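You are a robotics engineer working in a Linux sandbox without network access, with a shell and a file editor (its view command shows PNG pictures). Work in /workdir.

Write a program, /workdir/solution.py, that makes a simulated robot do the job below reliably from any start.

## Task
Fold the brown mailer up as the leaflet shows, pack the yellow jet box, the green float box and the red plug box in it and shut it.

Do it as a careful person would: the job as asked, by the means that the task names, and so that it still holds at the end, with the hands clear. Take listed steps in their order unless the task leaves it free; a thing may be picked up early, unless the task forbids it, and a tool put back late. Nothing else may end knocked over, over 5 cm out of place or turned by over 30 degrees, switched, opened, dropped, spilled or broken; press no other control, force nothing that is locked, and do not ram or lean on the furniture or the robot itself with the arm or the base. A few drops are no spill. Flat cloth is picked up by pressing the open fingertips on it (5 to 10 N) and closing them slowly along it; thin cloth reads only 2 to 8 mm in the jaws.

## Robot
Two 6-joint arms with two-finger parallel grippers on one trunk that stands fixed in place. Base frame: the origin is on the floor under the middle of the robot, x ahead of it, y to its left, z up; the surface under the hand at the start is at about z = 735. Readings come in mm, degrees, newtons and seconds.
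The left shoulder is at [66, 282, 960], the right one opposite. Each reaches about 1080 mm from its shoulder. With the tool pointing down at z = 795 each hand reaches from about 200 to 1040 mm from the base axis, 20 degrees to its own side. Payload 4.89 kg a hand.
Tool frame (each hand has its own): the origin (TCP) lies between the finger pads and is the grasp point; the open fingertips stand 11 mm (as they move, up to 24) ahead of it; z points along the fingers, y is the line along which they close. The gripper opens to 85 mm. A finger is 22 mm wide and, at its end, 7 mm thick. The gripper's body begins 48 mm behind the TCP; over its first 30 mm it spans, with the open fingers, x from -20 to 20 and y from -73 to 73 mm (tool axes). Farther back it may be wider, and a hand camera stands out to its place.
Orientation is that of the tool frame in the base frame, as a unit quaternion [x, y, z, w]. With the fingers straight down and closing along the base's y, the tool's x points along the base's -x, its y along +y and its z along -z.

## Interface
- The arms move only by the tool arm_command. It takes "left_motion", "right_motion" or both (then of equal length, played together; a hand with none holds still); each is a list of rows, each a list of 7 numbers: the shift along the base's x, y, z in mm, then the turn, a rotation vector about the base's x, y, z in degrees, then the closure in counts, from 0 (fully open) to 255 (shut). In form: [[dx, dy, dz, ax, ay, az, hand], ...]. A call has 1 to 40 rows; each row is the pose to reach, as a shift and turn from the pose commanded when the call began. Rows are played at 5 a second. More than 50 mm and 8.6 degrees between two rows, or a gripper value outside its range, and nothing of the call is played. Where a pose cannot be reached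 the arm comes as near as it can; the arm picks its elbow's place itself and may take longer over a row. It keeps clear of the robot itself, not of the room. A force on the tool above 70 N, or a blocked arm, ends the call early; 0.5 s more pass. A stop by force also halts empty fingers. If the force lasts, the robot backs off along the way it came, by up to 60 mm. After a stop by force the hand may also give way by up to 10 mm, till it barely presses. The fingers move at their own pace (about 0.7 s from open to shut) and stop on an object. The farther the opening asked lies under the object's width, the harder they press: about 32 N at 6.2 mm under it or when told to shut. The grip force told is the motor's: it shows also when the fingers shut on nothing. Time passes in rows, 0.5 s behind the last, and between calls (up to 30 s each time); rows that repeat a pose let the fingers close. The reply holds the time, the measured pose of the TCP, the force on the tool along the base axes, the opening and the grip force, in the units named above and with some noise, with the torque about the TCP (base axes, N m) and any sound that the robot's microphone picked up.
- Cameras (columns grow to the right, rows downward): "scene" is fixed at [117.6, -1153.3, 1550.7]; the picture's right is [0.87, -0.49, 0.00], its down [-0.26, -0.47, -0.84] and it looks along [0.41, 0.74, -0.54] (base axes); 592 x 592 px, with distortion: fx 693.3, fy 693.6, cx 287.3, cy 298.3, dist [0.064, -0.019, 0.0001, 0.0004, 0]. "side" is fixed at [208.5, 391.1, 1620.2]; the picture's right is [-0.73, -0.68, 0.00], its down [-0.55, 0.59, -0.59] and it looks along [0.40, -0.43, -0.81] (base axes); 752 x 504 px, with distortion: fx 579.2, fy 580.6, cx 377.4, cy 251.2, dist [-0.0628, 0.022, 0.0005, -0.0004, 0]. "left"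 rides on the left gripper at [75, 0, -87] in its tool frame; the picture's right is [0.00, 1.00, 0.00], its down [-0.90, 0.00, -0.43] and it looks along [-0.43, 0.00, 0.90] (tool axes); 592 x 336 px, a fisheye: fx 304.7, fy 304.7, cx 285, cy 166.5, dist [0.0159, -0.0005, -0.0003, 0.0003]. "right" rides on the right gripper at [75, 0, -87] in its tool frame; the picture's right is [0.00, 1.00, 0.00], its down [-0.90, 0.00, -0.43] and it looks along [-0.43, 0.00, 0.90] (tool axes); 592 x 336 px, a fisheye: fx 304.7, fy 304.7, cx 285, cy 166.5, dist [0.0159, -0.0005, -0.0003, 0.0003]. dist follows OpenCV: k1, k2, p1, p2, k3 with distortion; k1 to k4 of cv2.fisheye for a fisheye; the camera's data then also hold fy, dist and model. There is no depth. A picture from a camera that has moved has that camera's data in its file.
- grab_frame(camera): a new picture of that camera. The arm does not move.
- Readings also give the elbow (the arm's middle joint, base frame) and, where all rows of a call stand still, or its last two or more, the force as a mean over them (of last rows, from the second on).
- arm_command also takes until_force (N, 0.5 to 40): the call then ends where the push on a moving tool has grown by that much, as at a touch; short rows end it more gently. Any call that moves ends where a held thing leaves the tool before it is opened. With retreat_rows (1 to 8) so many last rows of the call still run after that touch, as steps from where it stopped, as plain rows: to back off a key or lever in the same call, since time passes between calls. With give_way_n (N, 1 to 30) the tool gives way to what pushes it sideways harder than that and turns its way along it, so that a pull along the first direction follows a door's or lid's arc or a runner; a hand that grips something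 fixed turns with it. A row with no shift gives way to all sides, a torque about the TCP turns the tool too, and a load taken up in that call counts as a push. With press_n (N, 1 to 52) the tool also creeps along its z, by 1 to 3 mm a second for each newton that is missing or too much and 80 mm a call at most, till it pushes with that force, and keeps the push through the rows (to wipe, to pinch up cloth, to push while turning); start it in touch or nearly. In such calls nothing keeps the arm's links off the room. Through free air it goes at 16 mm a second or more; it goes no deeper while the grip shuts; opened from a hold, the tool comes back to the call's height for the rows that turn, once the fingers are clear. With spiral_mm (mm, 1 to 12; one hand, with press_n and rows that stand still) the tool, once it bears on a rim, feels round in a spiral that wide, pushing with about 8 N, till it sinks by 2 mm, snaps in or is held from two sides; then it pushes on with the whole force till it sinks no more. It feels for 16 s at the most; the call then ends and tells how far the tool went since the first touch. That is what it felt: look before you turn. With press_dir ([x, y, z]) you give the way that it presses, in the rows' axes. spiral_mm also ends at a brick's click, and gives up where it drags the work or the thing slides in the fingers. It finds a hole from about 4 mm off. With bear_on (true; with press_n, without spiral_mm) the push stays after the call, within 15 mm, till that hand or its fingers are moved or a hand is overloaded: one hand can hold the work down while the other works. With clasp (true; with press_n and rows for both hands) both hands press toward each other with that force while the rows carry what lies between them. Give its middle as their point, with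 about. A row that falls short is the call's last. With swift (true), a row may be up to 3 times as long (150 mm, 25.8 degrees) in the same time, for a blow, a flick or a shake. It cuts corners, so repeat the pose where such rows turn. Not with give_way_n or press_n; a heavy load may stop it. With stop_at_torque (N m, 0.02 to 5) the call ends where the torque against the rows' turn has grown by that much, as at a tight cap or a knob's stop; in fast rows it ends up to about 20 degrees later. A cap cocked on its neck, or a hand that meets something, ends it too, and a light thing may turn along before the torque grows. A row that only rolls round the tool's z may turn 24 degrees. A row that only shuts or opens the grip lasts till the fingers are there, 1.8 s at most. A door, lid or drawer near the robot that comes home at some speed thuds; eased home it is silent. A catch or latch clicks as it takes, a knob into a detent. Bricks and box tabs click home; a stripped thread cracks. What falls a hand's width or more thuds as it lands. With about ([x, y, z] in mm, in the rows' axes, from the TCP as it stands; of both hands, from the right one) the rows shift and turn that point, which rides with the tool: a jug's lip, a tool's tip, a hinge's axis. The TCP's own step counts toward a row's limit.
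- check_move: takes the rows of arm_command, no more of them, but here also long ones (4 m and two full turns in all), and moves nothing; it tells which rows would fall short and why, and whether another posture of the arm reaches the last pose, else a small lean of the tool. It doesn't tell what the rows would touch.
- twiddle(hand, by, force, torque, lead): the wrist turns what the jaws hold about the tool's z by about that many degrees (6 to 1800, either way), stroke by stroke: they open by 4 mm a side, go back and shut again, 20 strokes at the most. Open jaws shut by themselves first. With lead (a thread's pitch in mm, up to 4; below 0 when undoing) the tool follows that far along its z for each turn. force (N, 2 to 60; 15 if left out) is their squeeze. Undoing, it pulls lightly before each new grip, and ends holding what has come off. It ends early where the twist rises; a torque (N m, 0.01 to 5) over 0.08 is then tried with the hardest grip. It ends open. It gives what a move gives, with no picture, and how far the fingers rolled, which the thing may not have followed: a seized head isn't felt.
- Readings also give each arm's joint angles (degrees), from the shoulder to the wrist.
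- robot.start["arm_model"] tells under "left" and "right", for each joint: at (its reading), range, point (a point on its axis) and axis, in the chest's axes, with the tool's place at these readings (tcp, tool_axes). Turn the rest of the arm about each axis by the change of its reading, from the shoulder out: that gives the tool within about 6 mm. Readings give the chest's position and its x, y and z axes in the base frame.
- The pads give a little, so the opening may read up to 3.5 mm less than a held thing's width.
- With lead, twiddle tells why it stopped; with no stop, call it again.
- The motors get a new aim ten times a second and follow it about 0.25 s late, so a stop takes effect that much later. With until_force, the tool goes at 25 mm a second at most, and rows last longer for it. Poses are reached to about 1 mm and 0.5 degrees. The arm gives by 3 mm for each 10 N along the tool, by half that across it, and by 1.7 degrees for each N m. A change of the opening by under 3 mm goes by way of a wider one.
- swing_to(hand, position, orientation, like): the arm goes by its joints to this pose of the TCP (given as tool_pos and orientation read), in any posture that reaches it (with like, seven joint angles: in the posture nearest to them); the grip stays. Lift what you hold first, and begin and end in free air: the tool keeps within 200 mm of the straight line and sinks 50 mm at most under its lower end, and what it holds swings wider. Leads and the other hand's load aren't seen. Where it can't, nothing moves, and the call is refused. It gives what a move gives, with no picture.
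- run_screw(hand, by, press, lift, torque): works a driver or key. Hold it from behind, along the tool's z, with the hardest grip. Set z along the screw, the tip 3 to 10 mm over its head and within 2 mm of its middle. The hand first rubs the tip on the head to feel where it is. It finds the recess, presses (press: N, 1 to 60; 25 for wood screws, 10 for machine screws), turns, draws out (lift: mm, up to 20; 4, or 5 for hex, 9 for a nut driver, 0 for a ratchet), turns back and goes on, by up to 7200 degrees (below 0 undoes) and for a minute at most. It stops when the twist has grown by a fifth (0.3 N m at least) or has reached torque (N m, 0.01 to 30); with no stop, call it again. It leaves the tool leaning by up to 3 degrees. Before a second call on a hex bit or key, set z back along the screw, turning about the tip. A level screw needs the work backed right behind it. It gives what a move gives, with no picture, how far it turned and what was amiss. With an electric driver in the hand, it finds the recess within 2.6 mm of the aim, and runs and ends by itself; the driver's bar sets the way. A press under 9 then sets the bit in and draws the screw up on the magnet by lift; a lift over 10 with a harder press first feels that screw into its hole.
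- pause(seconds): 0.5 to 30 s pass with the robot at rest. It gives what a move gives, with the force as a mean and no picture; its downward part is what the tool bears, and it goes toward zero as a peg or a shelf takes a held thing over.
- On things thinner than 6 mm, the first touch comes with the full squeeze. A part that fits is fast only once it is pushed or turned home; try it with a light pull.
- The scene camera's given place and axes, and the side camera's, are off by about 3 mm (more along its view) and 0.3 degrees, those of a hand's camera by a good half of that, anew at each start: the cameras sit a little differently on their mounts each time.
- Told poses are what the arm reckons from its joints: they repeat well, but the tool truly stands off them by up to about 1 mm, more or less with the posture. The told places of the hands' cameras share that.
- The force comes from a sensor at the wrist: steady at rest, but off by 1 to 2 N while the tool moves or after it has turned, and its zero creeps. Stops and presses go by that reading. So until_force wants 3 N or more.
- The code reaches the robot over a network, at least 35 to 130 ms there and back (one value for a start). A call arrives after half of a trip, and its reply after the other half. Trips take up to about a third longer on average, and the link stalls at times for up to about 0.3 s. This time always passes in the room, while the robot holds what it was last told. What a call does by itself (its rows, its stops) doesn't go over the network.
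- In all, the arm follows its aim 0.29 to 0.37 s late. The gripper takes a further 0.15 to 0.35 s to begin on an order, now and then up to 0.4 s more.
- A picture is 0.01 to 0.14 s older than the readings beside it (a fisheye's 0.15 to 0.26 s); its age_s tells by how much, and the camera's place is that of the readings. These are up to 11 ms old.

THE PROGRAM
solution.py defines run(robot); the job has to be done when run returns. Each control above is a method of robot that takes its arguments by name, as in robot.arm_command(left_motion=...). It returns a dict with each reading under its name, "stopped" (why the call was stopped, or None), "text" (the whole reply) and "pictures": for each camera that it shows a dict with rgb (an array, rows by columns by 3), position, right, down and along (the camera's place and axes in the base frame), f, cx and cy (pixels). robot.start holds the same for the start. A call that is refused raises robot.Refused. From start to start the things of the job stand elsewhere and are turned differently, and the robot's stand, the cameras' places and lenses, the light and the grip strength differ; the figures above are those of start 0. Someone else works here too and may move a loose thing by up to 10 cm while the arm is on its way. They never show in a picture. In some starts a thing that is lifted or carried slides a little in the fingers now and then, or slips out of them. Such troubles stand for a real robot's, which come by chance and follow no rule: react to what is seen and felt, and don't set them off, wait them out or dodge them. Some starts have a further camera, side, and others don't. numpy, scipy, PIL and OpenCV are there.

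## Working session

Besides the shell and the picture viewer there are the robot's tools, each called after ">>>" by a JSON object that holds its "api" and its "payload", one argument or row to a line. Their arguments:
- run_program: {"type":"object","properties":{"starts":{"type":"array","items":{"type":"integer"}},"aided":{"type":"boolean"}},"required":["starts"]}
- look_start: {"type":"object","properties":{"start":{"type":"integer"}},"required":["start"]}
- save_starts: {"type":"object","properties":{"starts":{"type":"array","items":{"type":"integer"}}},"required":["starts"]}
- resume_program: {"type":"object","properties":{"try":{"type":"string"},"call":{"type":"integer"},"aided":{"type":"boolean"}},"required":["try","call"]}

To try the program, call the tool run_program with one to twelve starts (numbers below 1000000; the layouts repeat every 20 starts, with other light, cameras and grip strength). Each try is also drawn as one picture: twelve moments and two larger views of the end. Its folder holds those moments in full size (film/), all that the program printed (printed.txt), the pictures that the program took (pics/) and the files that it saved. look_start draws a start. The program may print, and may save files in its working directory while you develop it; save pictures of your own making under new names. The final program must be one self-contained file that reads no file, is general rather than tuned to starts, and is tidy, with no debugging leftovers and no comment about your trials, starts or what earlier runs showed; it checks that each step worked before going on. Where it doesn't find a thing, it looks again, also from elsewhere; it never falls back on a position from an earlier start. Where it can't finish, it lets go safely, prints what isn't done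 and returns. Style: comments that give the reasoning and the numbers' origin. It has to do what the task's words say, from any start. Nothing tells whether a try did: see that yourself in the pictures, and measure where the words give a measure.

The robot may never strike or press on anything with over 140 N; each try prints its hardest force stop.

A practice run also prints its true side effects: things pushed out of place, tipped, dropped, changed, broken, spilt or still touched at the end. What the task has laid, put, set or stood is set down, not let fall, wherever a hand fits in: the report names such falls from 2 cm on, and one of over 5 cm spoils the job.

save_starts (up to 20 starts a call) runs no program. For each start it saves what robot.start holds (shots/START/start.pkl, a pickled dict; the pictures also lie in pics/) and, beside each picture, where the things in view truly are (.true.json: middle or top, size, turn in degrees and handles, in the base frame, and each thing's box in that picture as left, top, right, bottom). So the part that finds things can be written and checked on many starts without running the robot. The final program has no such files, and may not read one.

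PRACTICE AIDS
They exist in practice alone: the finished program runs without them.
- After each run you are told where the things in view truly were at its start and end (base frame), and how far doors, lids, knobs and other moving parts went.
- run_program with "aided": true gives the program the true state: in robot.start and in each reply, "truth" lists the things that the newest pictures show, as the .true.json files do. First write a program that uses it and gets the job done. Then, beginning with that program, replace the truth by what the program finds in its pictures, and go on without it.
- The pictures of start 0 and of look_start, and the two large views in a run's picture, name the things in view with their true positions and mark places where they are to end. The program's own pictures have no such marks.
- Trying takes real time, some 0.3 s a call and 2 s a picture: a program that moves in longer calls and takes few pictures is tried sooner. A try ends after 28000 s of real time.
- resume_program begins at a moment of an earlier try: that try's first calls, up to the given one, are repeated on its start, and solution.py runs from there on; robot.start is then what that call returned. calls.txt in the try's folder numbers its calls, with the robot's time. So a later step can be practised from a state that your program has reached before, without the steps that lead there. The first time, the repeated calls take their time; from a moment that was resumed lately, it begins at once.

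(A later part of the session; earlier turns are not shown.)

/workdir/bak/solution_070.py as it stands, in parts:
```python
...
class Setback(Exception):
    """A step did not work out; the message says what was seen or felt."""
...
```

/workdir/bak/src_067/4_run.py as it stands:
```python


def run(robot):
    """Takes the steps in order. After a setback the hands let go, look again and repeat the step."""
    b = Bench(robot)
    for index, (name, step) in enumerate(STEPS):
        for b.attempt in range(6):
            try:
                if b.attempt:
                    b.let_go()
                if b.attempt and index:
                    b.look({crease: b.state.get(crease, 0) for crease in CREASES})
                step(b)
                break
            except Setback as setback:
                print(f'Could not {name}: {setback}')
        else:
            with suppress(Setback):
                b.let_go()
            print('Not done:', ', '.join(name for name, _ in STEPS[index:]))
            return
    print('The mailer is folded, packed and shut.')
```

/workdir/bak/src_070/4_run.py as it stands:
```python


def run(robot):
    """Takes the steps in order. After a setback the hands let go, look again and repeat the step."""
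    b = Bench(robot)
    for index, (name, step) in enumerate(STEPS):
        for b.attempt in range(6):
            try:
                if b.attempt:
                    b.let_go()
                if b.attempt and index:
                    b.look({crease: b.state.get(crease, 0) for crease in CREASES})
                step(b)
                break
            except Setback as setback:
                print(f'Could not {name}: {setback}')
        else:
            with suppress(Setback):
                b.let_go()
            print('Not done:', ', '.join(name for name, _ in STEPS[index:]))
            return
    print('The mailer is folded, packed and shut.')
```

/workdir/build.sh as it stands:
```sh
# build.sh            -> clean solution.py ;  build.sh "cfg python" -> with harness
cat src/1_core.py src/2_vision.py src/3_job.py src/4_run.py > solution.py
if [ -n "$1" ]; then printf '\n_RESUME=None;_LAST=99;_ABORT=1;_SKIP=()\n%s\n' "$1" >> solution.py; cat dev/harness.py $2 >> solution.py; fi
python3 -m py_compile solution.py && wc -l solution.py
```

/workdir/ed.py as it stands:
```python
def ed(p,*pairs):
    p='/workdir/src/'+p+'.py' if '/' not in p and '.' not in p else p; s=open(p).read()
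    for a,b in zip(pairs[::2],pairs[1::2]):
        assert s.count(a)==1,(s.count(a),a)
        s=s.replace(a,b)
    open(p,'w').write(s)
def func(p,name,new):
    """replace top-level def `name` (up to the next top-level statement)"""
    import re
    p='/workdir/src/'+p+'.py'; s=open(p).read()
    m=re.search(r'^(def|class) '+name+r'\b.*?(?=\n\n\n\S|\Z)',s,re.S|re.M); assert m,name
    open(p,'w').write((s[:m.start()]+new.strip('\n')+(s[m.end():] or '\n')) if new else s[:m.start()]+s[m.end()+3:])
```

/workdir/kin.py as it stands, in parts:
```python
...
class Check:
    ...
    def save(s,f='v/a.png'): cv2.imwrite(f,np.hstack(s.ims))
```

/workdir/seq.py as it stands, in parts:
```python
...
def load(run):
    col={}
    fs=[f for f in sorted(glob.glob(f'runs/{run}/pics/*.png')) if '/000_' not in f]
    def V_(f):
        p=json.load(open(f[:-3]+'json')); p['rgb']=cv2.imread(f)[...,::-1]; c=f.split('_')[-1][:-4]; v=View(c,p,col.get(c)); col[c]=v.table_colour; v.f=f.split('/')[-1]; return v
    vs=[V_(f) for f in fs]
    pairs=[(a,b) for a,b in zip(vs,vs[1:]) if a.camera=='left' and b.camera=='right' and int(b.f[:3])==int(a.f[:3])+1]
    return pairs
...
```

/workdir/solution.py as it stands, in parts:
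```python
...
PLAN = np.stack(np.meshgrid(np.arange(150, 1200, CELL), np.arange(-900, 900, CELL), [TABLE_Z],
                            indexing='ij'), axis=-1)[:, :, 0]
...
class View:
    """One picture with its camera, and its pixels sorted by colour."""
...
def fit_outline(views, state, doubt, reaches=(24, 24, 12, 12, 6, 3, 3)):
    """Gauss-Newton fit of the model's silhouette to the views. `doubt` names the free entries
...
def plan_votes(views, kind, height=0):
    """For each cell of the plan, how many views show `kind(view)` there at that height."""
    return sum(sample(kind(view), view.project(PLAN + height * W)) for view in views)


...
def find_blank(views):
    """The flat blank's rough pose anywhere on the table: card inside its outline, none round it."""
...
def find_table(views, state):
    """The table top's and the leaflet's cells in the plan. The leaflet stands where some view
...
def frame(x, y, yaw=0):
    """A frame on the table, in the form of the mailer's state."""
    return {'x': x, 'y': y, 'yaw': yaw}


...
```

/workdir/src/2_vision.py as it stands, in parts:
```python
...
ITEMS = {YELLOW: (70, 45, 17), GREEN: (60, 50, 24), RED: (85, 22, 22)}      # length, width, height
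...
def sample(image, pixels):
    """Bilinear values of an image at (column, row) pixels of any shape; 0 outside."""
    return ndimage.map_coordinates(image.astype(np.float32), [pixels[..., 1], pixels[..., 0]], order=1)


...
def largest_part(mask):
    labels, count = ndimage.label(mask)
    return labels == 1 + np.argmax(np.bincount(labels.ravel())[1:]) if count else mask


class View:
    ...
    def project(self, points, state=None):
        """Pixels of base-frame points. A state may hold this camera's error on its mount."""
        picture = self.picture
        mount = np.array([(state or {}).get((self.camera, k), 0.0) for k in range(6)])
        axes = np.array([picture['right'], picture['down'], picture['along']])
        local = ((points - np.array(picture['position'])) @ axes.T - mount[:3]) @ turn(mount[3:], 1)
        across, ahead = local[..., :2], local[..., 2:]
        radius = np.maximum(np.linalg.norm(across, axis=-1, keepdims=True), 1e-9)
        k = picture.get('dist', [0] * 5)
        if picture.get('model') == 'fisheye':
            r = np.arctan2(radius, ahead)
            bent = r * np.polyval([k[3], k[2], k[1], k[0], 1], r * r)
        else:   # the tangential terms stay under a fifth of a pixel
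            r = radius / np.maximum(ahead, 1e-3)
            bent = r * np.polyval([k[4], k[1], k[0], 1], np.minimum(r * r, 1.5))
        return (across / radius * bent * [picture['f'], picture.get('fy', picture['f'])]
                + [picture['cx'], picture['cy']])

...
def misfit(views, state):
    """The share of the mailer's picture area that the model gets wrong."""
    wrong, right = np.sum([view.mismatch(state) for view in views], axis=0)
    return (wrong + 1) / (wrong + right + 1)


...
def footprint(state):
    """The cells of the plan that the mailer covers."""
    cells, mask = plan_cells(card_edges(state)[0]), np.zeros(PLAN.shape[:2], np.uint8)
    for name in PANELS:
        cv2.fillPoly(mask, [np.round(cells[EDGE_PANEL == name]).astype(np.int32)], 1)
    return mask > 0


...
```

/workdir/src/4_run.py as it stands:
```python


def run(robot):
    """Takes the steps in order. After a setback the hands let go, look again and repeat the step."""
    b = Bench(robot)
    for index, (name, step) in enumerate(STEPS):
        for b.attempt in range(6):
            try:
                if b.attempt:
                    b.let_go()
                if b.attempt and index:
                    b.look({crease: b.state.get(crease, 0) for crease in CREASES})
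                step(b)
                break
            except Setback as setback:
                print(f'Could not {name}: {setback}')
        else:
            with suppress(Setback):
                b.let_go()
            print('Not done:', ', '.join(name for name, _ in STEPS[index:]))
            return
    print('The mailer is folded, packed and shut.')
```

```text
truly, at the end (base frame, mm): brown mailer middle [487.0, -60.0, 736.0], turned -89.0 degrees; yellow jet box middle [487.0, -38.0, 746.0], turned -178.0 degrees; brown mailer inside top [491.0, -60.0, 738.0], turned -89.0 degrees; green float box middle [487.0, -30.0, 767.0], turned 2.0 degrees; red plug box middle [490.0, -91.0, 749.0], turned -179.0 degrees; brown mailer left wall top middle [485.0, 25.0, 801.0], turned to 92.9 degrees (shut 90.0, open 0.0); brown mailer right wall top middle [489.0, -145.0, 801.0], turned to 93.4 degrees (shut 90.0, open 0.0); brown mailer left outer wall middle [484.0, 29.0, 769.0], turned to 89.6 degrees (shut 90.0, open 0.0); brown mailer left lid wing middle [487.0, 17.0, 775.0], turned to 90.4 degrees (shut 90.0, open 0.0); brown mailer right outer wall middle [489.0, -148.0, 769.0], turned to 89.6 degrees (shut 90.0, open 0.0); brown mailer left inner wall middle [485.0, 21.0, 769.0], turned to 86.5 degrees (shut 90.0, open 0.0); brown mailer left front ear middle [454.0, 24.0, 768.0], turned to 89.5 degrees (shut 90.0, open 0.0); brown mailer right lid wing middle [490.0, -137.0, 775.0], turned to 90.3 degrees (shut 90.0, open 0.0); brown mailer right front ear middle [458.0, -146.0, 768.0], turned to 89.5 degrees (shut 90.0, open 0.0); brown mailer right inner wall middle [488.0, -141.0, 769.0], turned to 86.0 degrees (shut 90.0, open 0.0); brown mailer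 left back ear middle [514.0, 26.0, 767.0], turned to 89.5 degrees (shut 90.0, open 0.0)
truly, parts that move: brown mailer left lid wing turns from 90 (shut) to 0 (open) degrees: 0 at the start, 0 to 159.9 on the way, 90.4 at the end; brown mailer right inner wall turns from 90 (shut) to 0 (open) degrees: 0 at the start, 0 to 109.5 on the way, 86 at the end; brown mailer right wall top turns from 90 (shut) to 0 (open) degrees: 0 at the start, -1 to 94.6 on the way, 93.4 at the end; brown mailer right outer wall turns from 90 (shut) to 0 (open) degrees: -0 at the start, -0 to 90.4 on the way, 89.6 at the end; brown mailer left back ear turns from 90 (shut) to 0 (open) degrees: 0 at the start, -71.8 to 155.4 on the way, 89.5 at the end; brown mailer right back ear turns from 90 (shut) to 0 (open) degrees: 0 at the start, -71.8 to 156.7 on the way, 89.5 at the end; brown mailer right front ear turns from 90 (shut) to 0 (open) degrees: -0 at the start, -72.4 to 158.4 on the way, 89.5 at the end; brown mailer left inner wall turns from 90 (shut) to 0 (open) degrees: 0 at the start, 0 to 136.9 on the way, 86.5 at the end
Could not lay the blank ready: stopped in row 14 (left hand): the held thing left the tool; the commanded pose is now the measured one
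Could not pack the red plug box: stopped in row 10 (right hand): the held thing left the tool; the commanded pose is now the measured one
The mailer is folded, packed and shut.

start 7019: the program ran to its end; ended at 580 s after 292 calls; force stops 0; side effects: none; picture: runs/070_start7019/film.png
truly, at the start (base frame, mm): brown mailer middle [644.0, -54.0, 736.0], turned -87.0 degrees; yellow jet box middle [722.0, 229.0, 743.0], turned 161.0 degrees; brown mailer inside top [648.0, -53.0, 738.0], turned -87.0 degrees; green float box middle [859.0, 139.0, 747.0], turned 47.0 degrees; red plug box middle [689.0, -352.0, 746.0], turned 159.0 degrees; brown mailer left inner wall middle [634.0, 138.0, 736.0], turned to 0.0 degrees (shut 90.0, open 0.0); brown mailer left wall top middle [636.0, 103.0, 736.0], turned to 0.0 degrees (shut 90.0, open 0.0); brown mailer left front ear middle [553.0, 51.0, 736.0], turned to -0.0 degrees (shut 90.0, open 0.0); brown mailer left outer wall middle [637.0, 67.0, 736.0], turned to -0.0 degrees (shut 90.0, open 0.0); brown mailer left back ear middle [723.0, 59.0, 736.0], turned to 0.0 degrees (shut 90.0, open 0.0); brown mailer front wall middle [558.0, -58.0, 736.0], turned to 0.0 degrees (shut 90.0, open 0.0); brown mailer right front ear middle [564.0, -167.0, 736.0], turned to -0.0 degrees (shut 90.0, open 0.0); brown mailer right inner wall middle [653.0, -245.0, 736.0], turned to 0.0 degrees (shut 90.0, open 0.0); brown mailer right wall top middle [652.0, -210.0, 736.0], turned to 0.0 degrees (shut 90.0, open 0.0); brown mailer right outer wall middle [650.0, -174.0, 736.0], turned to -0.0 degrees (shut 90.0, open 0.0); brown mailer left lid wing middle [810.0, 56.0, 736.0], turned to 0.0 degrees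 (shut 90.0, open 0.0)
truly, at the end (base frame, mm): brown mailer middle [615.0, 85.0, 736.0], turned -87.0 degrees; yellow jet box middle [617.0, 109.0, 746.0], turned -176.0 degrees; brown mailer inside top [619.0, 85.0, 738.0], turned -87.0 degrees; green float box middle [616.0, 118.0, 767.0], turned 4.0 degrees; red plug box middle [620.0, 54.0, 749.0], turned -176.0 degrees; brown mailer left wall top middle [610.0, 170.0, 801.0], turned to 92.5 degrees (shut 90.0, open 0.0); brown mailer right wall top middle [620.0, 0.0, 801.0], turned to 92.1 degrees (shut 90.0, open 0.0); brown mailer left outer wall middle [610.0, 174.0, 769.0], turned to 89.6 degrees (shut 90.0, open 0.0); brown mailer left lid wing middle [613.0, 162.0, 775.0], turned to 89.9 degrees (shut 90.0, open 0.0); brown mailer right outer wall middle [620.0, -3.0, 769.0], turned to 89.6 degrees (shut 90.0, open 0.0); brown mailer left inner wall middle [610.0, 166.0, 769.0], turned to 86.9 degrees (shut 90.0, open 0.0); brown mailer left front ear middle [580.0, 168.0, 768.0], turned to 89.5 degrees (shut 90.0, open 0.0); brown mailer right lid wing middle [622.0, 9.0, 775.0], turned to 90.5 degrees (shut 90.0, open 0.0); brown mailer right inner wall middle [620.0, 4.0, 769.0], turned to 87.2 degrees (shut 90.0, open 0.0); brown mailer right front ear middle [590.0, -1.0, 768.0], turned to 89.5 degrees (shut 90.0, open 0.0); brown mailer left back ear middle [640.0, 172.0, 767.0], turned to 89.5 degrees (shut 90.0, open 0.0)
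truly, parts that move: brown mailer left inner wall turns from 90 (shut) to 0 (open) degrees: 0 at the start, 0 to 130 on the way, 86.9 at the end; brown mailer left wall top turns from 90 (shut) to 0 (open) degrees: 0 at the start, -0.9 to 92.7 on the way, 92.5 at the end; brown mailer left front ear turns from 90 (shut) to 0 (open) degrees: -0 at the start, -70.8 to 158.8 on the way, 89.5 at the end; brown mailer left outer wall turns from 90 (shut) to 0 (open) degrees: -0 at the start, -0 to 90.4 on the way, 89.6 at the end; brown mailer left back ear turns from 90 (shut) to 0 (open) degrees: 0 at the start, -70.9 to 152.7 on the way, 89.5 at the end; brown mailer front wall turns from 90 (shut) to 0 (open) degrees: 0 at the start, 0 to 161 on the way, 90 at the end; brown mailer right front ear turns from 90 (shut) to 0 (open) degrees: -0 at the start, -70.8 to 157.8 on the way, 89.5 at the end; brown mailer right inner wall turns from 90 (shut) to 0 (open) degrees: 0 at the start, 0 to 103.4 on the way, 87.2 at the end
The mailer is folded, packed and shut.
```

```bash
cd /workdir; cat off.py | head -30; cat > surv.py <<'EOF'
import sys,json,glob,os,numpy as np,cv2,importlib.util
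from PIL import Image
def mod(p='solution.py'):
    sp=importlib.util.spec_from_file_location('s',p); m=importlib.util.module_from_spec(sp); sp.loader.exec_module(m); return m
def pic(f):
    d=json.load(open(f[:-4]+'.json')); d['rgb']=np.array(Image.open(f).convert('RGB')); return d
def survey_views(S,run):
    fs=[f for f in sorted(glob.glob(f'{run}/pics/*.png')) if not os.path.basename(f).startswith('000')][:4]
    col={};vs=[]
    for f in fs:
        c=os.path.basename(f)[4:-4]; v=S.View(c,pic(f),col.get(c)); col[c]=v.table_colour; vs.append(v)
    return vs
if __name__=='__main__':
    S=mod(); vs=survey_views(S,'runs/'+sys.argv[1])
    st=S.fit_outline(vs,S.find_blank(vs),S.frame(30,30,10)); t,l=S.find_table(vs,st)
    print(st, S.PLAN[t].min(0),S.PLAN[t].max(0),S.PLAN[l].min(0),S.PLAN[l].max(0),[v.table_colour for v in vs[:2]])
    ims=[]
    for v in vs:
        m=np.zeros_like(v.picture['rgb']); m[v.table]=(0,120,0); m[v.card]=(160,110,50); m[v.white]=255
        ims.append(np.hstack([v.picture['rgb'],m]))
    a=cv2.resize(np.vstack(ims),None,fx=.65,fy=.65,interpolation=cv2.INTER_AREA)
    P=np.zeros((*t.shape,3),np.uint8); P[t]=40; P[...,1]+=(S.plan_votes(vs,lambda v:v.table)>.6).astype(np.uint8)*120; P[...,2]+=(S.plan_votes(vs,lambda v:v.white)>.6).astype(np.uint8)*200; P[l,0]=255
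    P=cv2.resize(P.transpose(1,0,2)[::-1],(int(a.shape[0]*210/360),a.shape[0]),interpolation=cv2.INTER_NEAREST)
    Image.fromarray(np.hstack([a,P])).save('v/a.png')
EOF
python3 surv.py 070_start6011
```

```text
# offline access to logged looks: from off import *; L=looks('030_start16'); vs=views(L[i])
import pickle,glob,json
exec(''.join(open(f'/workdir/src/{n}.py').read() for n in('1_core','2_vision','3_job')))
def looks(d):
    d=d if '/' in d else 'runs/'+d; L=pickle.load(open(d+'/looks.pkl','rb')); fs=[f for f in sorted(glob.glob(d+'/pics/*.png')) if '/000_' not in f]
    for l in L: l['files']=[fs[n] for n in l['pics']]; l['run']=d[5:]
    return L
def views(l):
    out=[]
    for f in l['files']:
        p=json.load(open(f[:-3]+'json')); p['rgb']=cv2.imread(f)[...,::-1]; c=f.split('_')[-1][:-4]; out.append(View(c,p,l['colours'][c]))
    return out
def overlay(v,st):
    im=np.ascontiguousarray(v.picture['rgb'][...,::-1]); m=v.silhouette(*v.project(card_edges(st)[:2],st))
    i,o=(cv2.distanceTransform(x,cv2.DIST_L2,3) for x in(m,1-m)); im[v.table&(i>2)]=(255,0,0); im[v.card&(o>2)&(o<60)]=(0,0,255); im[(o>0)&(o<1.2)]=(0,255,255); return im
def grid(ims,n,f='v/a.png'):
    ims=list(ims)+[ims[0]*0]*(-len(ims)%n); cv2.imwrite(f,np.vstack([np.hstack(ims[i:i+n]) for i in range(0,len(ims),n)]))
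{'x': np.float64(596.5764845725042), 'y': np.float64(106.48307429107379), 'yaw': np.float64(27.986858948271227)} [ 470. -510.  735.] [1155.  885.  735.] [ 770. -510.  735.] [1155.  525.  735.] [array([-0.20208633, -0.10441039,  4.6987324 ], dtype=float32), array([-0.20307183, -0.07208396,  4.9433293 ], dtype=float32)]
```

View /workdir/v/a.png

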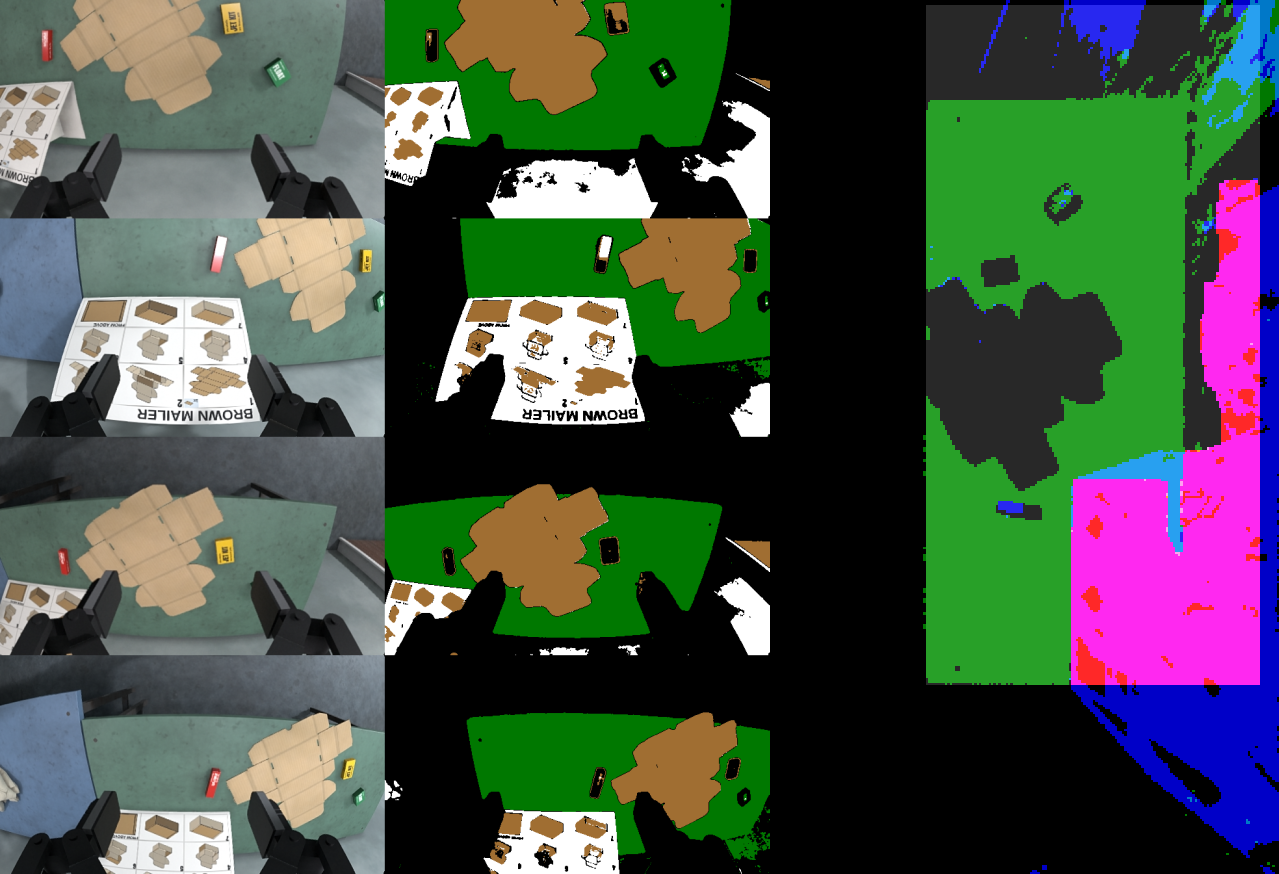

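```bash
cd /workdir && cat > surv2.py <<'EOF'
from surv import *
import pickle,re
from multiprocessing import Pool
S=mod()
def one(run):
    try:
        fs=[f for f in sorted(glob.glob(f'{run}/pics/*.png')) if not os.path.basename(f).startswith('000')][:4]
        if [os.path.basename(f) for f in fs]!=['003_left.png','004_right.png','007_left.png','008_right.png']: return
        if abs(pic(fs[0])['position'][2]-1216)>40: return
        vs=survey_views(S,run); st=S.fit_outline(vs,S.find_blank(vs),S.frame(30,30,10))
        if S.misfit(vs,st)>.15: return
        return run,st
    except Exception as e: print(run,repr(e))
if __name__=='__main__':
    runs={}
    for r in sorted(glob.glob('runs/0[3-9]*_start*')): 
        if os.path.exists(r+'/pics/008_right.png'): runs[r.split('start')[1]]=r
    with Pool(4) as p: R=[x for x in p.map(one,runs.values()) if x]
    pickle.dump(R,open('v/surveys.pkl','wb')); print(len(R),len(runs))
EOF
time python3 surv2.py; cat > surv3.py <<'EOF'
from surv import *
import pickle
from scipy import ndimage
S=mod(); R=pickle.load(open('v/surveys.pkl','rb')); by={}
for run,st in R:
    vs=survey_views(S,run); t,l=S.find_table(vs,st); n=int(run.split('start')[1]); T=S.PLAN[t]; L=S.PLAN[l]
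    bare=ndimage.binary_opening(S.plan_votes(vs,lambda v:v.table)>.6,np.ones((3,3))); blank=ndimage.binary_dilation(S.footprint(st),iterations=2); top=S.largest_part(bare|blank)
    r=top.sum(1)/top.sum(1).max(); inr=np.flatnonzero(t.any(1)); c=top[inr].sum(0)/top[inr].sum(0).max(); inc=np.flatnonzero(t.any(0))
    by.setdefault(n%20,[]).append(f"{n}:{np.ptp(T[:,0]):.0f}x{np.ptp(T[:,1]):.0f} L{L[:,0].min()-T[:,0].min():.0f},{L[:,1].max()-st['y']:.0f} r{r[inr[3:-3]].min():.2f} c{c[inc[3:-3]].min():.2f}")
for k in sorted(by): print(' | '.join(by[k]))
EOF
time python3 surv3.py
```

```text
103 103
20:535x1200 L275,-162 r0.63 c0.49 | 40:535x1200 L280,-166 r0.64 c0.52 | 3000:530x1190 L275,-162 r0.63 c0.50 | 2000:530x1195 L275,-165 r0.64 c0.50 | 4000:530x1200 L275,-161 r0.63 c0.50 | 6000:535x1215 L275,-163 r0.64 c0.50
1:535x1200 L310,-230 r0.64 c0.53 | 21:530x1205 L310,-231 r0.65 c0.53 | 3001:535x1210 L310,-231 r0.65 c0.53 | 2001:535x1205 L310,-228 r0.64 c0.51 | 4001:535x1210 L315,-231 r0.65 c0.53 | 6001:535x1215 L305,-239 r0.66 c0.54
2:535x1200 L305,-168 r0.62 c0.40 | 42:535x1205 L300,-177 r0.62 c0.43 | 3002:535x1200 L305,-170 r0.61 c0.42 | 2002:535x1205 L305,-174 r0.62 c0.42 | 5002:540x1210 L305,-171 r0.60 c0.41 | 6002:540x1200 L305,-175 r0.61 c0.39
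23:525x1205 L285,-159 r0.59 c0.52 | 1003:520x1205 L285,-158 r0.61 c0.52 | 4003:530x1195 L285,-161 r0.61 c0.51 | 6003:525x1200 L285,-162 r0.59 c0.52
24:530x1210 L300,-152 r0.58 c0.53 | 1004:535x1205 L300,-160 r0.60 c0.54 | 3004:530x1210 L305,-155 r0.59 c0.54 | 4004:530x1200 L305,-152 r0.59 c0.54 | 5004:530x1200 L305,-155 r0.59 c0.55 | 7004:530x1215 L305,-153 r0.59 c0.54
5:520x1200 L270,-295 r0.61 c0.50 | 25:520x1205 L270,-298 r0.62 c0.50 | 3005:530x1205 L275,-300 r0.62 c0.50 | 2005:525x1195 L270,-297 r0.62 c0.49 | 5005:520x1195 L270,-298 r0.62 c0.50 | 7005:530x1215 L270,-299 r0.62 c0.41
26:525x1195 L255,-124 r0.57 c0.35 | 1006:525x1205 L250,-123 r0.58 c0.36 | 4006:525x1195 L250,-129 r0.58 c0.37 | 6006:520x1195 L250,-124 r0.58 c0.36
7:530x1195 L315,-217 r0.58 c0.52 | 27:530x1205 L315,-216 r0.58 c0.53 | 3007:530x1195 L315,-221 r0.58 c0.52 | 2007:525x1195 L310,-218 r0.58 c0.53 | 4007:530x1200 L315,-223 r0.59 c0.52 | 5007:525x1200 L315,-215 r0.58 c0.54 | 7007:530x1200 L315,-215 r0.58 c0.52
28:530x1205 L280,-166 r0.58 c0.49 | 1008:525x1190 L280,-166 r0.58 c0.47 | 2008:530x1195 L280,-169 r0.59 c0.48 | 5008:525x1205 L285,-163 r0.58 c0.47 | 7008:525x1200 L280,-164 r0.58 c0.47
9:530x1195 L305,-236 r0.64 c0.48 | 29:535x1215 L310,-237 r0.64 c0.48 | 3009:535x1215 L305,-239 r0.64 c0.47 | 2009:535x1205 L310,-235 r0.64 c0.50 | 4009:535x1200 L310,-235 r0.64 c0.48 | 5009:530x1215 L305,-238 r0.64 c0.49 | 7009:525x1205 L305,-233 r0.64 c0.48
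30:525x1195 L310,-150 r0.64 c0.50 | 1010:530x1205 L315,-152 r0.64 c0.54 | 4010:525x1200 L310,-149 r0.64 c0.50 | 6010:535x1215 L315,-147 r0.64 c0.51
31:535x1275 L305,-198 r0.62 c0.00 | 1011:530x1200 L305,-196 r0.61 c0.45 | 4011:530x1210 L300,-202 r0.62 c0.46 | 6011:685x1395 L300,419 r0.08 c0.06
32:530x1205 L265,-195 r0.57 c0.54 | 1012:525x1200 L265,-194 r0.58 c0.55 | 3012:530x1205 L265,-198 r0.58 c0.53 | 4012:525x1200 L265,-197 r0.58 c0.55 | 6012:525x1195 L260,-197 r0.58 c0.55
33:535x1215 L250,-237 r0.58 c0.31 | 1013:540x1215 L250,-244 r0.59 c0.37 | 2013:640x1355 L250,-141 r0.16 c0.06 | 4013:675x1360 L245,-142 r0.13 c0.12 | 6013:665x1360 L250,-140 r0.10 c0.08
14:525x1195 L230,-222 r0.60 c0.41 | 34:530x1205 L230,-221 r0.60 c0.41 | 2014:530x1205 L230,-223 r0.61 c0.39 | 5014:530x1195 L230,-224 r0.61 c0.41 | 7014:525x1200 L230,-221 r0.59 c0.40
35:530x1205 L320,-319 r0.62 c0.43 | 1015:525x1200 L320,-314 r0.62 c0.44 | 4015:520x1195 L315,-315 r0.62 c0.44 | 6015:525x1205 L320,-318 r0.61 c0.43
16:525x1195 L275,-202 r0.64 c0.45 | 36:525x1200 L280,-201 r0.63 c0.46 | 2016:535x1215 L280,-199 r0.64 c0.46 | 5016:525x1200 L275,-198 r0.63 c0.45 | 7016:535x1215 L280,-204 r0.64 c0.46
37:535x1190 L290,-130 r0.61 c0.50 | 1017:525x1200 L285,-128 r0.61 c0.49 | 5017:530x1200 L290,-135 r0.61 c0.51 | 7017:525x1210 L285,-132 r0.61 c0.53
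18:525x1205 L325,-132 r0.62 c0.51 | 38:520x1200 L325,-130 r0.60 c0.51 | 2018:520x1200 L325,-138 r0.61 c0.51 | 5018:520x1200 L325,-130 r0.61 c0.50 | 7018:520x1195 L325,-131 r0.61 c0.51
19:540x1200 L320,-172 r0.59 c0.43 | 39:535x1200 L315,-169 r0.57 c0.44 | 2019:535x1205 L315,-169 r0.58 c0.44 | 5019:540x1200 L320,-171 r0.60 c0.44 | 7019:540x1200 L320,-170 r0.59 c0.43
real	0m28.784s
user	0m56.156s
sys	0m0.630s

real	0m17.422s
user	0m17.452s
sys	0m0.160s
```

```bash
cd /workdir && python3 - <<'EOF'
from ed import ed
ed('2_vision',
"""    bare &= largest_part(bare | blank)
    # The top is the rectangle of rows with over 200 mm of table in them and columns with over 60 mm.
    rows, columns = (np.flatnonzero(bare.sum(axis=axis) > least) for axis, least in ((1, 40), (0, 12)))
    if not len(rows) or not len(columns):
        raise Setback('the table top was not seen')
    table = np.zeros_like(bare)
    table[rows[0]:rows[-1] + 1, columns[0]:columns[-1] + 1] = True
    paper = ndimage.binary_closing(plan_votes(views, lambda v: v.white) > 0.6, np.ones((15, 15)))
    return table, largest_part(ndimage.binary_opening(table & paper & ~bare & ~blank, np.ones((9, 9))))
""",
"""    # Patches of the wall can pass for table, so the top is the rectangle of well filled rows and
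    # columns. The leaflet hides up to 0.45 of a row and 0.7 of a column.
    top = largest_part(bare | blank)
    widths = top.sum(axis=1)
    rows = largest_part(widths > 0.45 * widths.max())
    table = np.outer(rows, largest_part(top[rows].mean(axis=0) > 0.2))
    if (table & bare).sum() < blank.sum():
        raise Setback('the table top was not seen')
    # The wall can pass for paper too, so the last 50 mm before the top's edges are left out.
    paper = ndimage.binary_closing(plan_votes(views, lambda v: v.white) > 0.6, np.ones((15, 15)))
    paper &= ndimage.binary_erosion(table, iterations=10) & ~bare & ~blank
    return table, largest_part(ndimage.binary_opening(paper, np.ones((9, 9))))
""")
EOF
sh build.sh; cat > surv3.py <<'EOF'
from surv import *
import pickle
from scipy import ndimage
S=mod(); O=mod('bak/solution_070.py'); R=pickle.load(open('v/surveys.pkl','rb')); by={}
for run,st in R:
    vs=survey_views(S,run); t,l=S.find_table(vs,st); to,lo=O.find_table(vs,st); n=int(run.split('start')[1]); T=S.PLAN[t]; L=S.PLAN[l]
    bare=ndimage.binary_opening(S.plan_votes(vs,lambda v:v.table)>.6,np.ones((3,3))); blank=ndimage.binary_dilation(S.footprint(st),iterations=2); top=S.largest_part(bare|blank)
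    r=top.sum(1)/top.sum(1).max(); inr=np.flatnonzero(t.any(1)); f=r[inr[0]+110:].max(initial=0)
    de=T[:,0].min()-S.PLAN[to][:,0].min(); db=L[:,1].max()-S.PLAN[lo][:,1].max()
    by.setdefault(n%20,[]).append(f"{n}:{np.ptp(T[:,0]):.0f}x{np.ptp(T[:,1]):.0f},{L[:,1].max():.0f}"+(f" e{de:+.0f}" if de else '')+(f" b{db:+.0f}" if db else '')+(f" f{f:.2f}" if f>.05 else ''))
for k in sorted(by): print(' | '.join(by[k]))
EOF
python3 surv3.py
```

```text
1307 solution.py
20:530x1200,-225 | 40:530x1200,-230 e+5 | 3000:525x1190,-225 | 2000:530x1195,-230 | 4000:530x1195,-225 | 6000:535x1215,-225
1:535x1200,-190 | 21:530x1205,-190 | 3001:530x1210,-190 e+5 | 2001:530x1205,-185 | 4001:530x1205,-190 e+5 | 6001:535x1210,-195
2:535x1200,-130 b-5 | 42:530x1200,-135 | 3002:535x1200,-130 | 2002:535x1205,-130 | 5002:535x1205,-130 | 6002:535x1200,-135
23:525x1200,-230 | 1003:520x1205,-230 | 4003:525x1195,-235 | 6003:520x1200,-235
24:525x1210,-175 | 1004:530x1205,-185 | 3004:525x1210,-180 | 4004:525x1200,-180 | 5004:525x1200,-180 | 7004:525x1215,-180
5:520x1200,-140 | 25:520x1205,-140 | 3005:525x1205,-140 | 2005:520x1190,-140 | 5005:520x1195,-140 | 7005:525x1215,-140
26:520x1195,-255 | 1006:520x1200,-255 | 4006:520x1195,-260 | 6006:515x1195,-255
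7:530x1195,-235 | 27:530x1205,-240 b-5 | 3007:525x1195,-240 | 2007:520x1195,-235 | 4007:525x1200,-240 | 5007:520x1200,-240 e+5 b-5 | 7007:525x1200,-235
28:530x1205,-275 | 1008:525x1190,-275 | 2008:530x1195,-275 | 5008:525x1205,-270 | 7008:525x1200,-270
9:530x1195,-185 | 29:530x1210,-185 e+5 | 3009:530x1215,-190 | 2009:530x1205,-185 e+5 | 4009:525x1200,-185 e+5 | 5009:525x1215,-185 | 7009:525x1205,-185
30:525x1195,-235 | 1010:525x1205,-235 | 4010:525x1200,-230 | 6010:530x1210,-235 b-5
31:530x1210,-90 f0.15 | 1011:525x1200,-90 | 4011:530x1210,-95 | 6011:530x1210,-90 b-615 f0.21
32:525x1200,-210 | 1012:525x1200,-210 | 3012:530x1200,-215 | 4012:520x1200,-215 e+5 | 6012:525x1195,-215
33:525x1205,-115 e+5 | 1013:530x1215,-125 e+5 | 2013:530x1220,-120 e+5 b-95 f0.23 | 4013:530x1215,-125 b-100 f0.26 | 6013:535x1225,-120 b-100 f0.20
14:520x1195,-140 e+5 | 34:525x1205,-140 | 2014:530x1200,-140 | 5014:530x1195,-140 | 7014:525x1200,-140
35:520x1205,-280 e+5 | 1015:525x1195,-275 | 4015:520x1195,-275 | 6015:525x1200,-280
16:525x1195,-80 | 36:525x1195,-80 | 2016:530x1215,-75 | 5016:525x1200,-75 | 7016:530x1210,-80
37:525x1190,-265 e+5 | 1017:525x1200,-260 | 5017:525x1200,-270 | 7017:520x1205,-265
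18:525x1205,-285 | 38:520x1200,-285 | 2018:520x1200,-290 | 5018:520x1195,-285 | 7018:520x1195,-285
19:540x1200,-230 | 39:535x1200,-225 | 2019:535x1205,-225 | 5019:535x1200,-225 | 7019:535x1200,-225
```

```bash
cd /workdir && cat > surv4.py <<'EOF'
from surv import *
import pickle
from scipy import ndimage
S=mod(); R=pickle.load(open('v/surveys.pkl','rb')); by={}
for run,st in R:
    vs=survey_views(S,run); t,l=S.find_table(vs,st); n=int(run.split('start')[1])
    reds=[]
    for v in vs:
        log=np.log(v.rgb+4); red=log[...,0]-log[...,1]-v.table_colour[0]; blue=log[...,2]-log[...,1]-v.table_colour[1]; light=log.max(2)-v.table_colour[2]
        ok=(light>-1.1)&(abs(blue)<.1); px=v.project(S.PLAN)
        reds.append(np.where(S.sample(ok,px)>.9,S.sample(red,px),9))
    m=np.min(reds,0); inner=ndimage.binary_erosion(t&~S.footprint(st)&~ndimage.binary_dilation(l,iterations=12),iterations=3)&(m<.3)
    wall=(S.PLAN[...,0]>S.PLAN[t][:,0].max()+15)&(S.PLAN[...,1]>S.PLAN[l][:,1].max()+60)&(m<1)
    by.setdefault(n%20,[]).append(f"t{100*np.percentile(m[inner],95):.0f} w{100*np.percentile(m[wall],10):.0f}/{100*np.percentile(m[wall],55):.0f}" if wall.sum()>800 else f"t{100*np.percentile(m[inner],95):.0f} -")
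for k in sorted(by): print(k,' | '.join(by[k]))
EOF
python3 surv4.py
```

```text
0 t-0 w11/12 | t-0 w11/12 | t0 w12/13 | t0 w10/12 | t-0 w11/12 | t-1 w12/13
1 t-0 w12/13 | t-0 w11/12 | t-1 w11/13 | t-0 w12/14 | t-0 w10/12 | t-1 w10/11
2 t-1 w10/12 | t-1 - | t-1 w10/11 | t-1 - | t-1 w11/13 | t-1 w10/11
3 t1 w12/13 | t2 w12/13 | t1 w12/13 | t1 w14/15
4 t0 w11/12 | t0 w11/13 | t0 w11/13 | t-0 w11/12 | t1 w12/13 | t0 w12/13
5 t3 w12/14 | t2 w12/15 | t1 w11/14 | t3 w11/14 | t3 w12/16 | t3 w13/15
6 t4 w14/16 | t3 w12/14 | t3 w13/16 | t3 w13/15
7 t4 - | t1 w12/14 | t2 w13/14 | t2 w12/14 | t1 w12/14 | t1 w14/15 | t4 -
8 t1 w11/13 | t2 w11/13 | t3 w12/14 | t1 w11/13 | t1 w14/15
9 t0 w13/14 | t0 w10/12 | t0 w10/12 | t1 w10/12 | t1 w12/13 | t0 w10/12 | t0 w14/15
10 t2 w12/14 | t2 w12/14 | t2 w12/14 | t2 w12/14
11 t1 w10/12 | t1 w11/17 | t0 w10/11 | t0 w9/11
12 t2 w12/13 | t1 w13/14 | t1 w11/13 | t1 w12/14 | t1 w13/14
13 t0 w10/11 | t-0 w9/11 | t2 w8/10 | t1 w9/11 | t0 w9/11
14 t2 w12/14 | t2 w11/13 | t3 w11/14 | t3 w13/15 | t4 w11/13
15 t3 w12/14 | t3 - | t2 w13/14 | t2 w13/15
16 t1 w9/12 | t1 w11/13 | t1 w11/14 | t1 w11/12 | t1 w10/12
17 t1 w11/13 | t1 w12/13 | t2 w11/13 | t1 w12/13
18 t3 w12/15 | t3 w11/14 | t3 w12/14 | t5 w13/15 | t3 w13/15
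19 t-1 w12/13 | t-0 w10/13 | t0 w10/12 | t0 w11/13 | t1 -
```

```bash
cd /workdir && python3 - <<'EOF'
from ed import ed
ed('2_vision',
"""        self.table = lit & (abs(red) < 0.1) & (abs(blue) < 0.1)
""",
"""        self.table = lit & (abs(red) < 0.1) & (abs(blue) < 0.1)
        self.surely_table = self.table & (red < 0.06)       # the grey-green wall begins at 0.08
""",
"""    bare = ndimage.binary_opening(plan_votes(views, lambda v: v.table) > 0.6, np.ones((3, 3)))
""",
"""    bare = ndimage.binary_opening(plan_votes(views, lambda v: v.surely_table) > 0.6, np.ones((3, 3)))
""",
"# Patches of the wall can pass for table, so the top is the rectangle of well filled rows and\n    # columns.",
"# Patches of the wall may still pass for table, so the top is the rectangle of well filled rows\n    # and columns.")
EOF
sh build.sh; python3 surv3.py
```

```text
1308 solution.py
20:525x1195,-225 | 40:525x1190,-230 e+5 | 3000:525x1185,-225 | 2000:525x1190,-225 b+5 | 4000:525x1195,-225 | 6000:530x1210,-225
1:530x1200,-190 | 21:525x1195,-190 | 3001:525x1205,-190 e+5 | 2001:530x1205,-185 | 4001:525x1195,-190 e+5 | 6001:530x1200,-190 b+5
2:530x1190,-125 | 42:530x1200,-130 b+5 | 3002:525x1190,-130 e+5 | 2002:530x1200,-130 | 5002:525x1200,-130 e+5 | 6002:530x1195,-130 b+5
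23:520x1195,-230 | 1003:520x1200,-230 | 4003:525x1195,-235 | 6003:520x1195,-230 b+5
24:520x1195,-170 b+5 | 1004:525x1195,-185 | 3004:525x1200,-175 b+5 | 4004:525x1190,-180 | 5004:525x1200,-175 b+5 | 7004:525x1205,-180
5:515x1195,-140 | 25:515x1195,-140 e+5 | 3005:520x1195,-140 e+5 | 2005:515x1190,-140 e+5 | 5005:520x1190,-140 | 7005:520x1210,-140
26:515x1190,-255 e+5 | 1006:520x1200,-255 | 4006:520x1190,-255 b+5 | 6006:515x1190,-255
7:525x1195,-235 | 27:520x1200,-235 e+5 | 3007:525x1195,-240 | 2007:520x1190,-235 | 4007:525x1195,-240 | 5007:520x1195,-240 e+5 b-5 | 7007:525x1195,-235
28:525x1200,-275 | 1008:520x1185,-270 b+5 | 2008:525x1195,-270 b+5 | 5008:520x1195,-270 | 7008:525x1195,-270
9:520x1195,-180 e+5 b+5 | 29:525x1200,-185 e+5 | 3009:525x1205,-190 | 2009:525x1195,-185 e+5 | 4009:525x1195,-180 e+5 b+5 | 5009:525x1205,-180 b+5 | 7009:520x1200,-185
30:520x1195,-235 | 1010:520x1200,-235 e+5 | 4010:520x1195,-230 | 6010:525x1205,-235 b-5
31:525x1200,-85 e+5 b+5 f0.15 | 1011:525x1200,-90 | 4011:525x1205,-90 b+5 | 6011:525x1200,-90 b-615 f0.21
32:520x1195,-210 e+5 | 1012:520x1200,-210 e+5 | 3012:520x1195,-215 e+5 | 4012:515x1200,-210 e+5 b+5 | 6012:520x1190,-215
33:525x1195,-115 e+5 | 1013:530x1215,-120 e+5 b+5 | 2013:525x1190,-120 e+5 b-95 f0.23 | 4013:525x1195,-125 b-100 f0.26 | 6013:525x1205,-120 e+5 b-100 f0.20
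14:520x1190,-140 e+5 | 34:525x1200,-140 | 2014:525x1195,-140 | 5014:520x1190,-140 e+5 | 7014:520x1195,-140
35:520x1200,-280 e+5 | 1015:520x1195,-275 e+5 | 4015:515x1195,-275 | 6015:520x1200,-280
16:520x1195,-80 | 36:520x1190,-75 b+5 | 2016:525x1210,-75 | 5016:520x1200,-75 | 7016:525x1210,-80
37:525x1190,-265 e+5 | 1017:520x1195,-260 | 5017:525x1195,-270 | 7017:520x1200,-265
18:515x1200,-285 e+5 | 38:515x1195,-285 | 2018:515x1195,-285 b+5 | 5018:520x1195,-285 | 7018:515x1195,-285
19:535x1200,-225 b+5 | 39:530x1200,-225 | 2019:530x1200,-225 | 5019:525x1195,-220 e+5 b+5 | 7019:530x1200,-225 e+5
```

```bash
cd /workdir && python3 - <<'EOF'
from ed import ed
ed('3_job',"[380, 560], [102, 80]","[380, 560], [100, 78]")
EOF
sh build.sh; ls shots | wc -l; cat > surv5.py <<'EOF'
from surv import *
import pickle
from scipy import ndimage
S=mod(); R=pickle.load(open('v/surveys.pkl','rb')); rows=[]
for run,st in R:
    vs=survey_views(S,run); t,l=S.find_table(vs,st); n=int(run.split('start')[1]); r=[n,S.misfit(vs,st)]
    for name in S.ITEMS:
        votes=ndimage.gaussian_filter(S.plan_votes(vs,lambda v:v.item[name],.7*S.ITEMS[name][2])*t,4)
        p=S.PLAN[np.unravel_index(votes.argmax(),votes.shape)]; far=np.linalg.norm(S.PLAN-p,axis=2)>110
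        r+=[votes.max(),votes[far].max()]
    rows.append(r)
A=np.array(rows)
for k,name in enumerate(['misfit','yellow','y false','green','g false','red','r false'],1):
    o=np.argsort(A[:,k]); o=o[::-1] if 'f' in name.split()[-1] else o
    print(name,'median %.3f'%np.median(A[:,k]),[(int(A[i,0]),round(float(A[i,k]),3)) for i in o[:5]])
EOF
python3 surv5.py
```

```text
1308 solution.py
20
misfit median 0.000 [(1015, 0.005), (7, 0.005), (35, 0.004), (6015, 0.004), (4015, 0.004)]
yellow median 2.228 [(6015, 1.368), (1015, 1.38), (4015, 1.397), (1012, 1.409), (4012, 1.415)]
y false median 0.001 [(3002, 0.002), (3001, 0.002), (7007, 0.002), (5007, 0.002), (1, 0.002)]
green median 2.143 [(5007, 1.57), (27, 1.571), (2001, 1.602), (4001, 1.605), (1, 1.623)]
g false median 0.003 [(31, 0.016), (4011, 0.013), (6011, 0.009), (2008, 0.009), (3012, 0.008)]
red median 1.507 [(4006, 0.293), (26, 0.306), (6006, 0.319), (1006, 0.328), (7018, 0.406)]
r false median 0.006 [(23, 0.026), (5014, 0.02), (14, 0.017), (1011, 0.017), (7007, 0.017)]
```

```bash
cd /workdir && diff bak/solution_070.py solution.py; awk 'length>118' solution.py; cp solution.py bak/solution_071.py; cp -r src bak/src_071
```

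```text
294a295
>         self.surely_table = self.table & (red < 0.06)       # the grey-green wall begins at 0.08
461c462
<     bare = ndimage.binary_opening(plan_votes(views, lambda v: v.table) > 0.6, np.ones((3, 3)))
---
>     bare = ndimage.binary_opening(plan_votes(views, lambda v: v.surely_table) > 0.6, np.ones((3, 3)))
463,466c464,470
<     bare &= largest_part(bare | blank)
<     # The top is the rectangle of rows with over 200 mm of table in them and columns with over 60 mm.
<     rows, columns = (np.flatnonzero(bare.sum(axis=axis) > least) for axis, least in ((1, 40), (0, 12)))
<     if not len(rows) or not len(columns):
---
>     # Patches of the wall may still pass for table, so the top is the rectangle of well filled rows
>     # and columns. The leaflet hides up to 0.45 of a row and 0.7 of a column.
>     top = largest_part(bare | blank)
>     widths = top.sum(axis=1)
>     rows = largest_part(widths > 0.45 * widths.max())
>     table = np.outer(rows, largest_part(top[rows].mean(axis=0) > 0.2))
>     if (table & bare).sum() < blank.sum():
468,469c472
<     table = np.zeros_like(bare)
<     table[rows[0]:rows[-1] + 1, columns[0]:columns[-1] + 1] = True
---
>     # The wall can pass for paper too, so the last 50 mm before the top's edges are left out.
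471c474,475
<     return table, largest_part(ndimage.binary_opening(table & paper & ~bare & ~blank, np.ones((9, 9))))
---
>     paper &= ndimage.binary_erosion(table, iterations=10) & ~bare & ~blank
>     return table, largest_part(ndimage.binary_opening(paper, np.ones((9, 9))))
762c766
<     inset = np.interp(edge, [380, 560], [102, 80])
---
>     inset = np.interp(edge, [380, 560], [100, 78])
```

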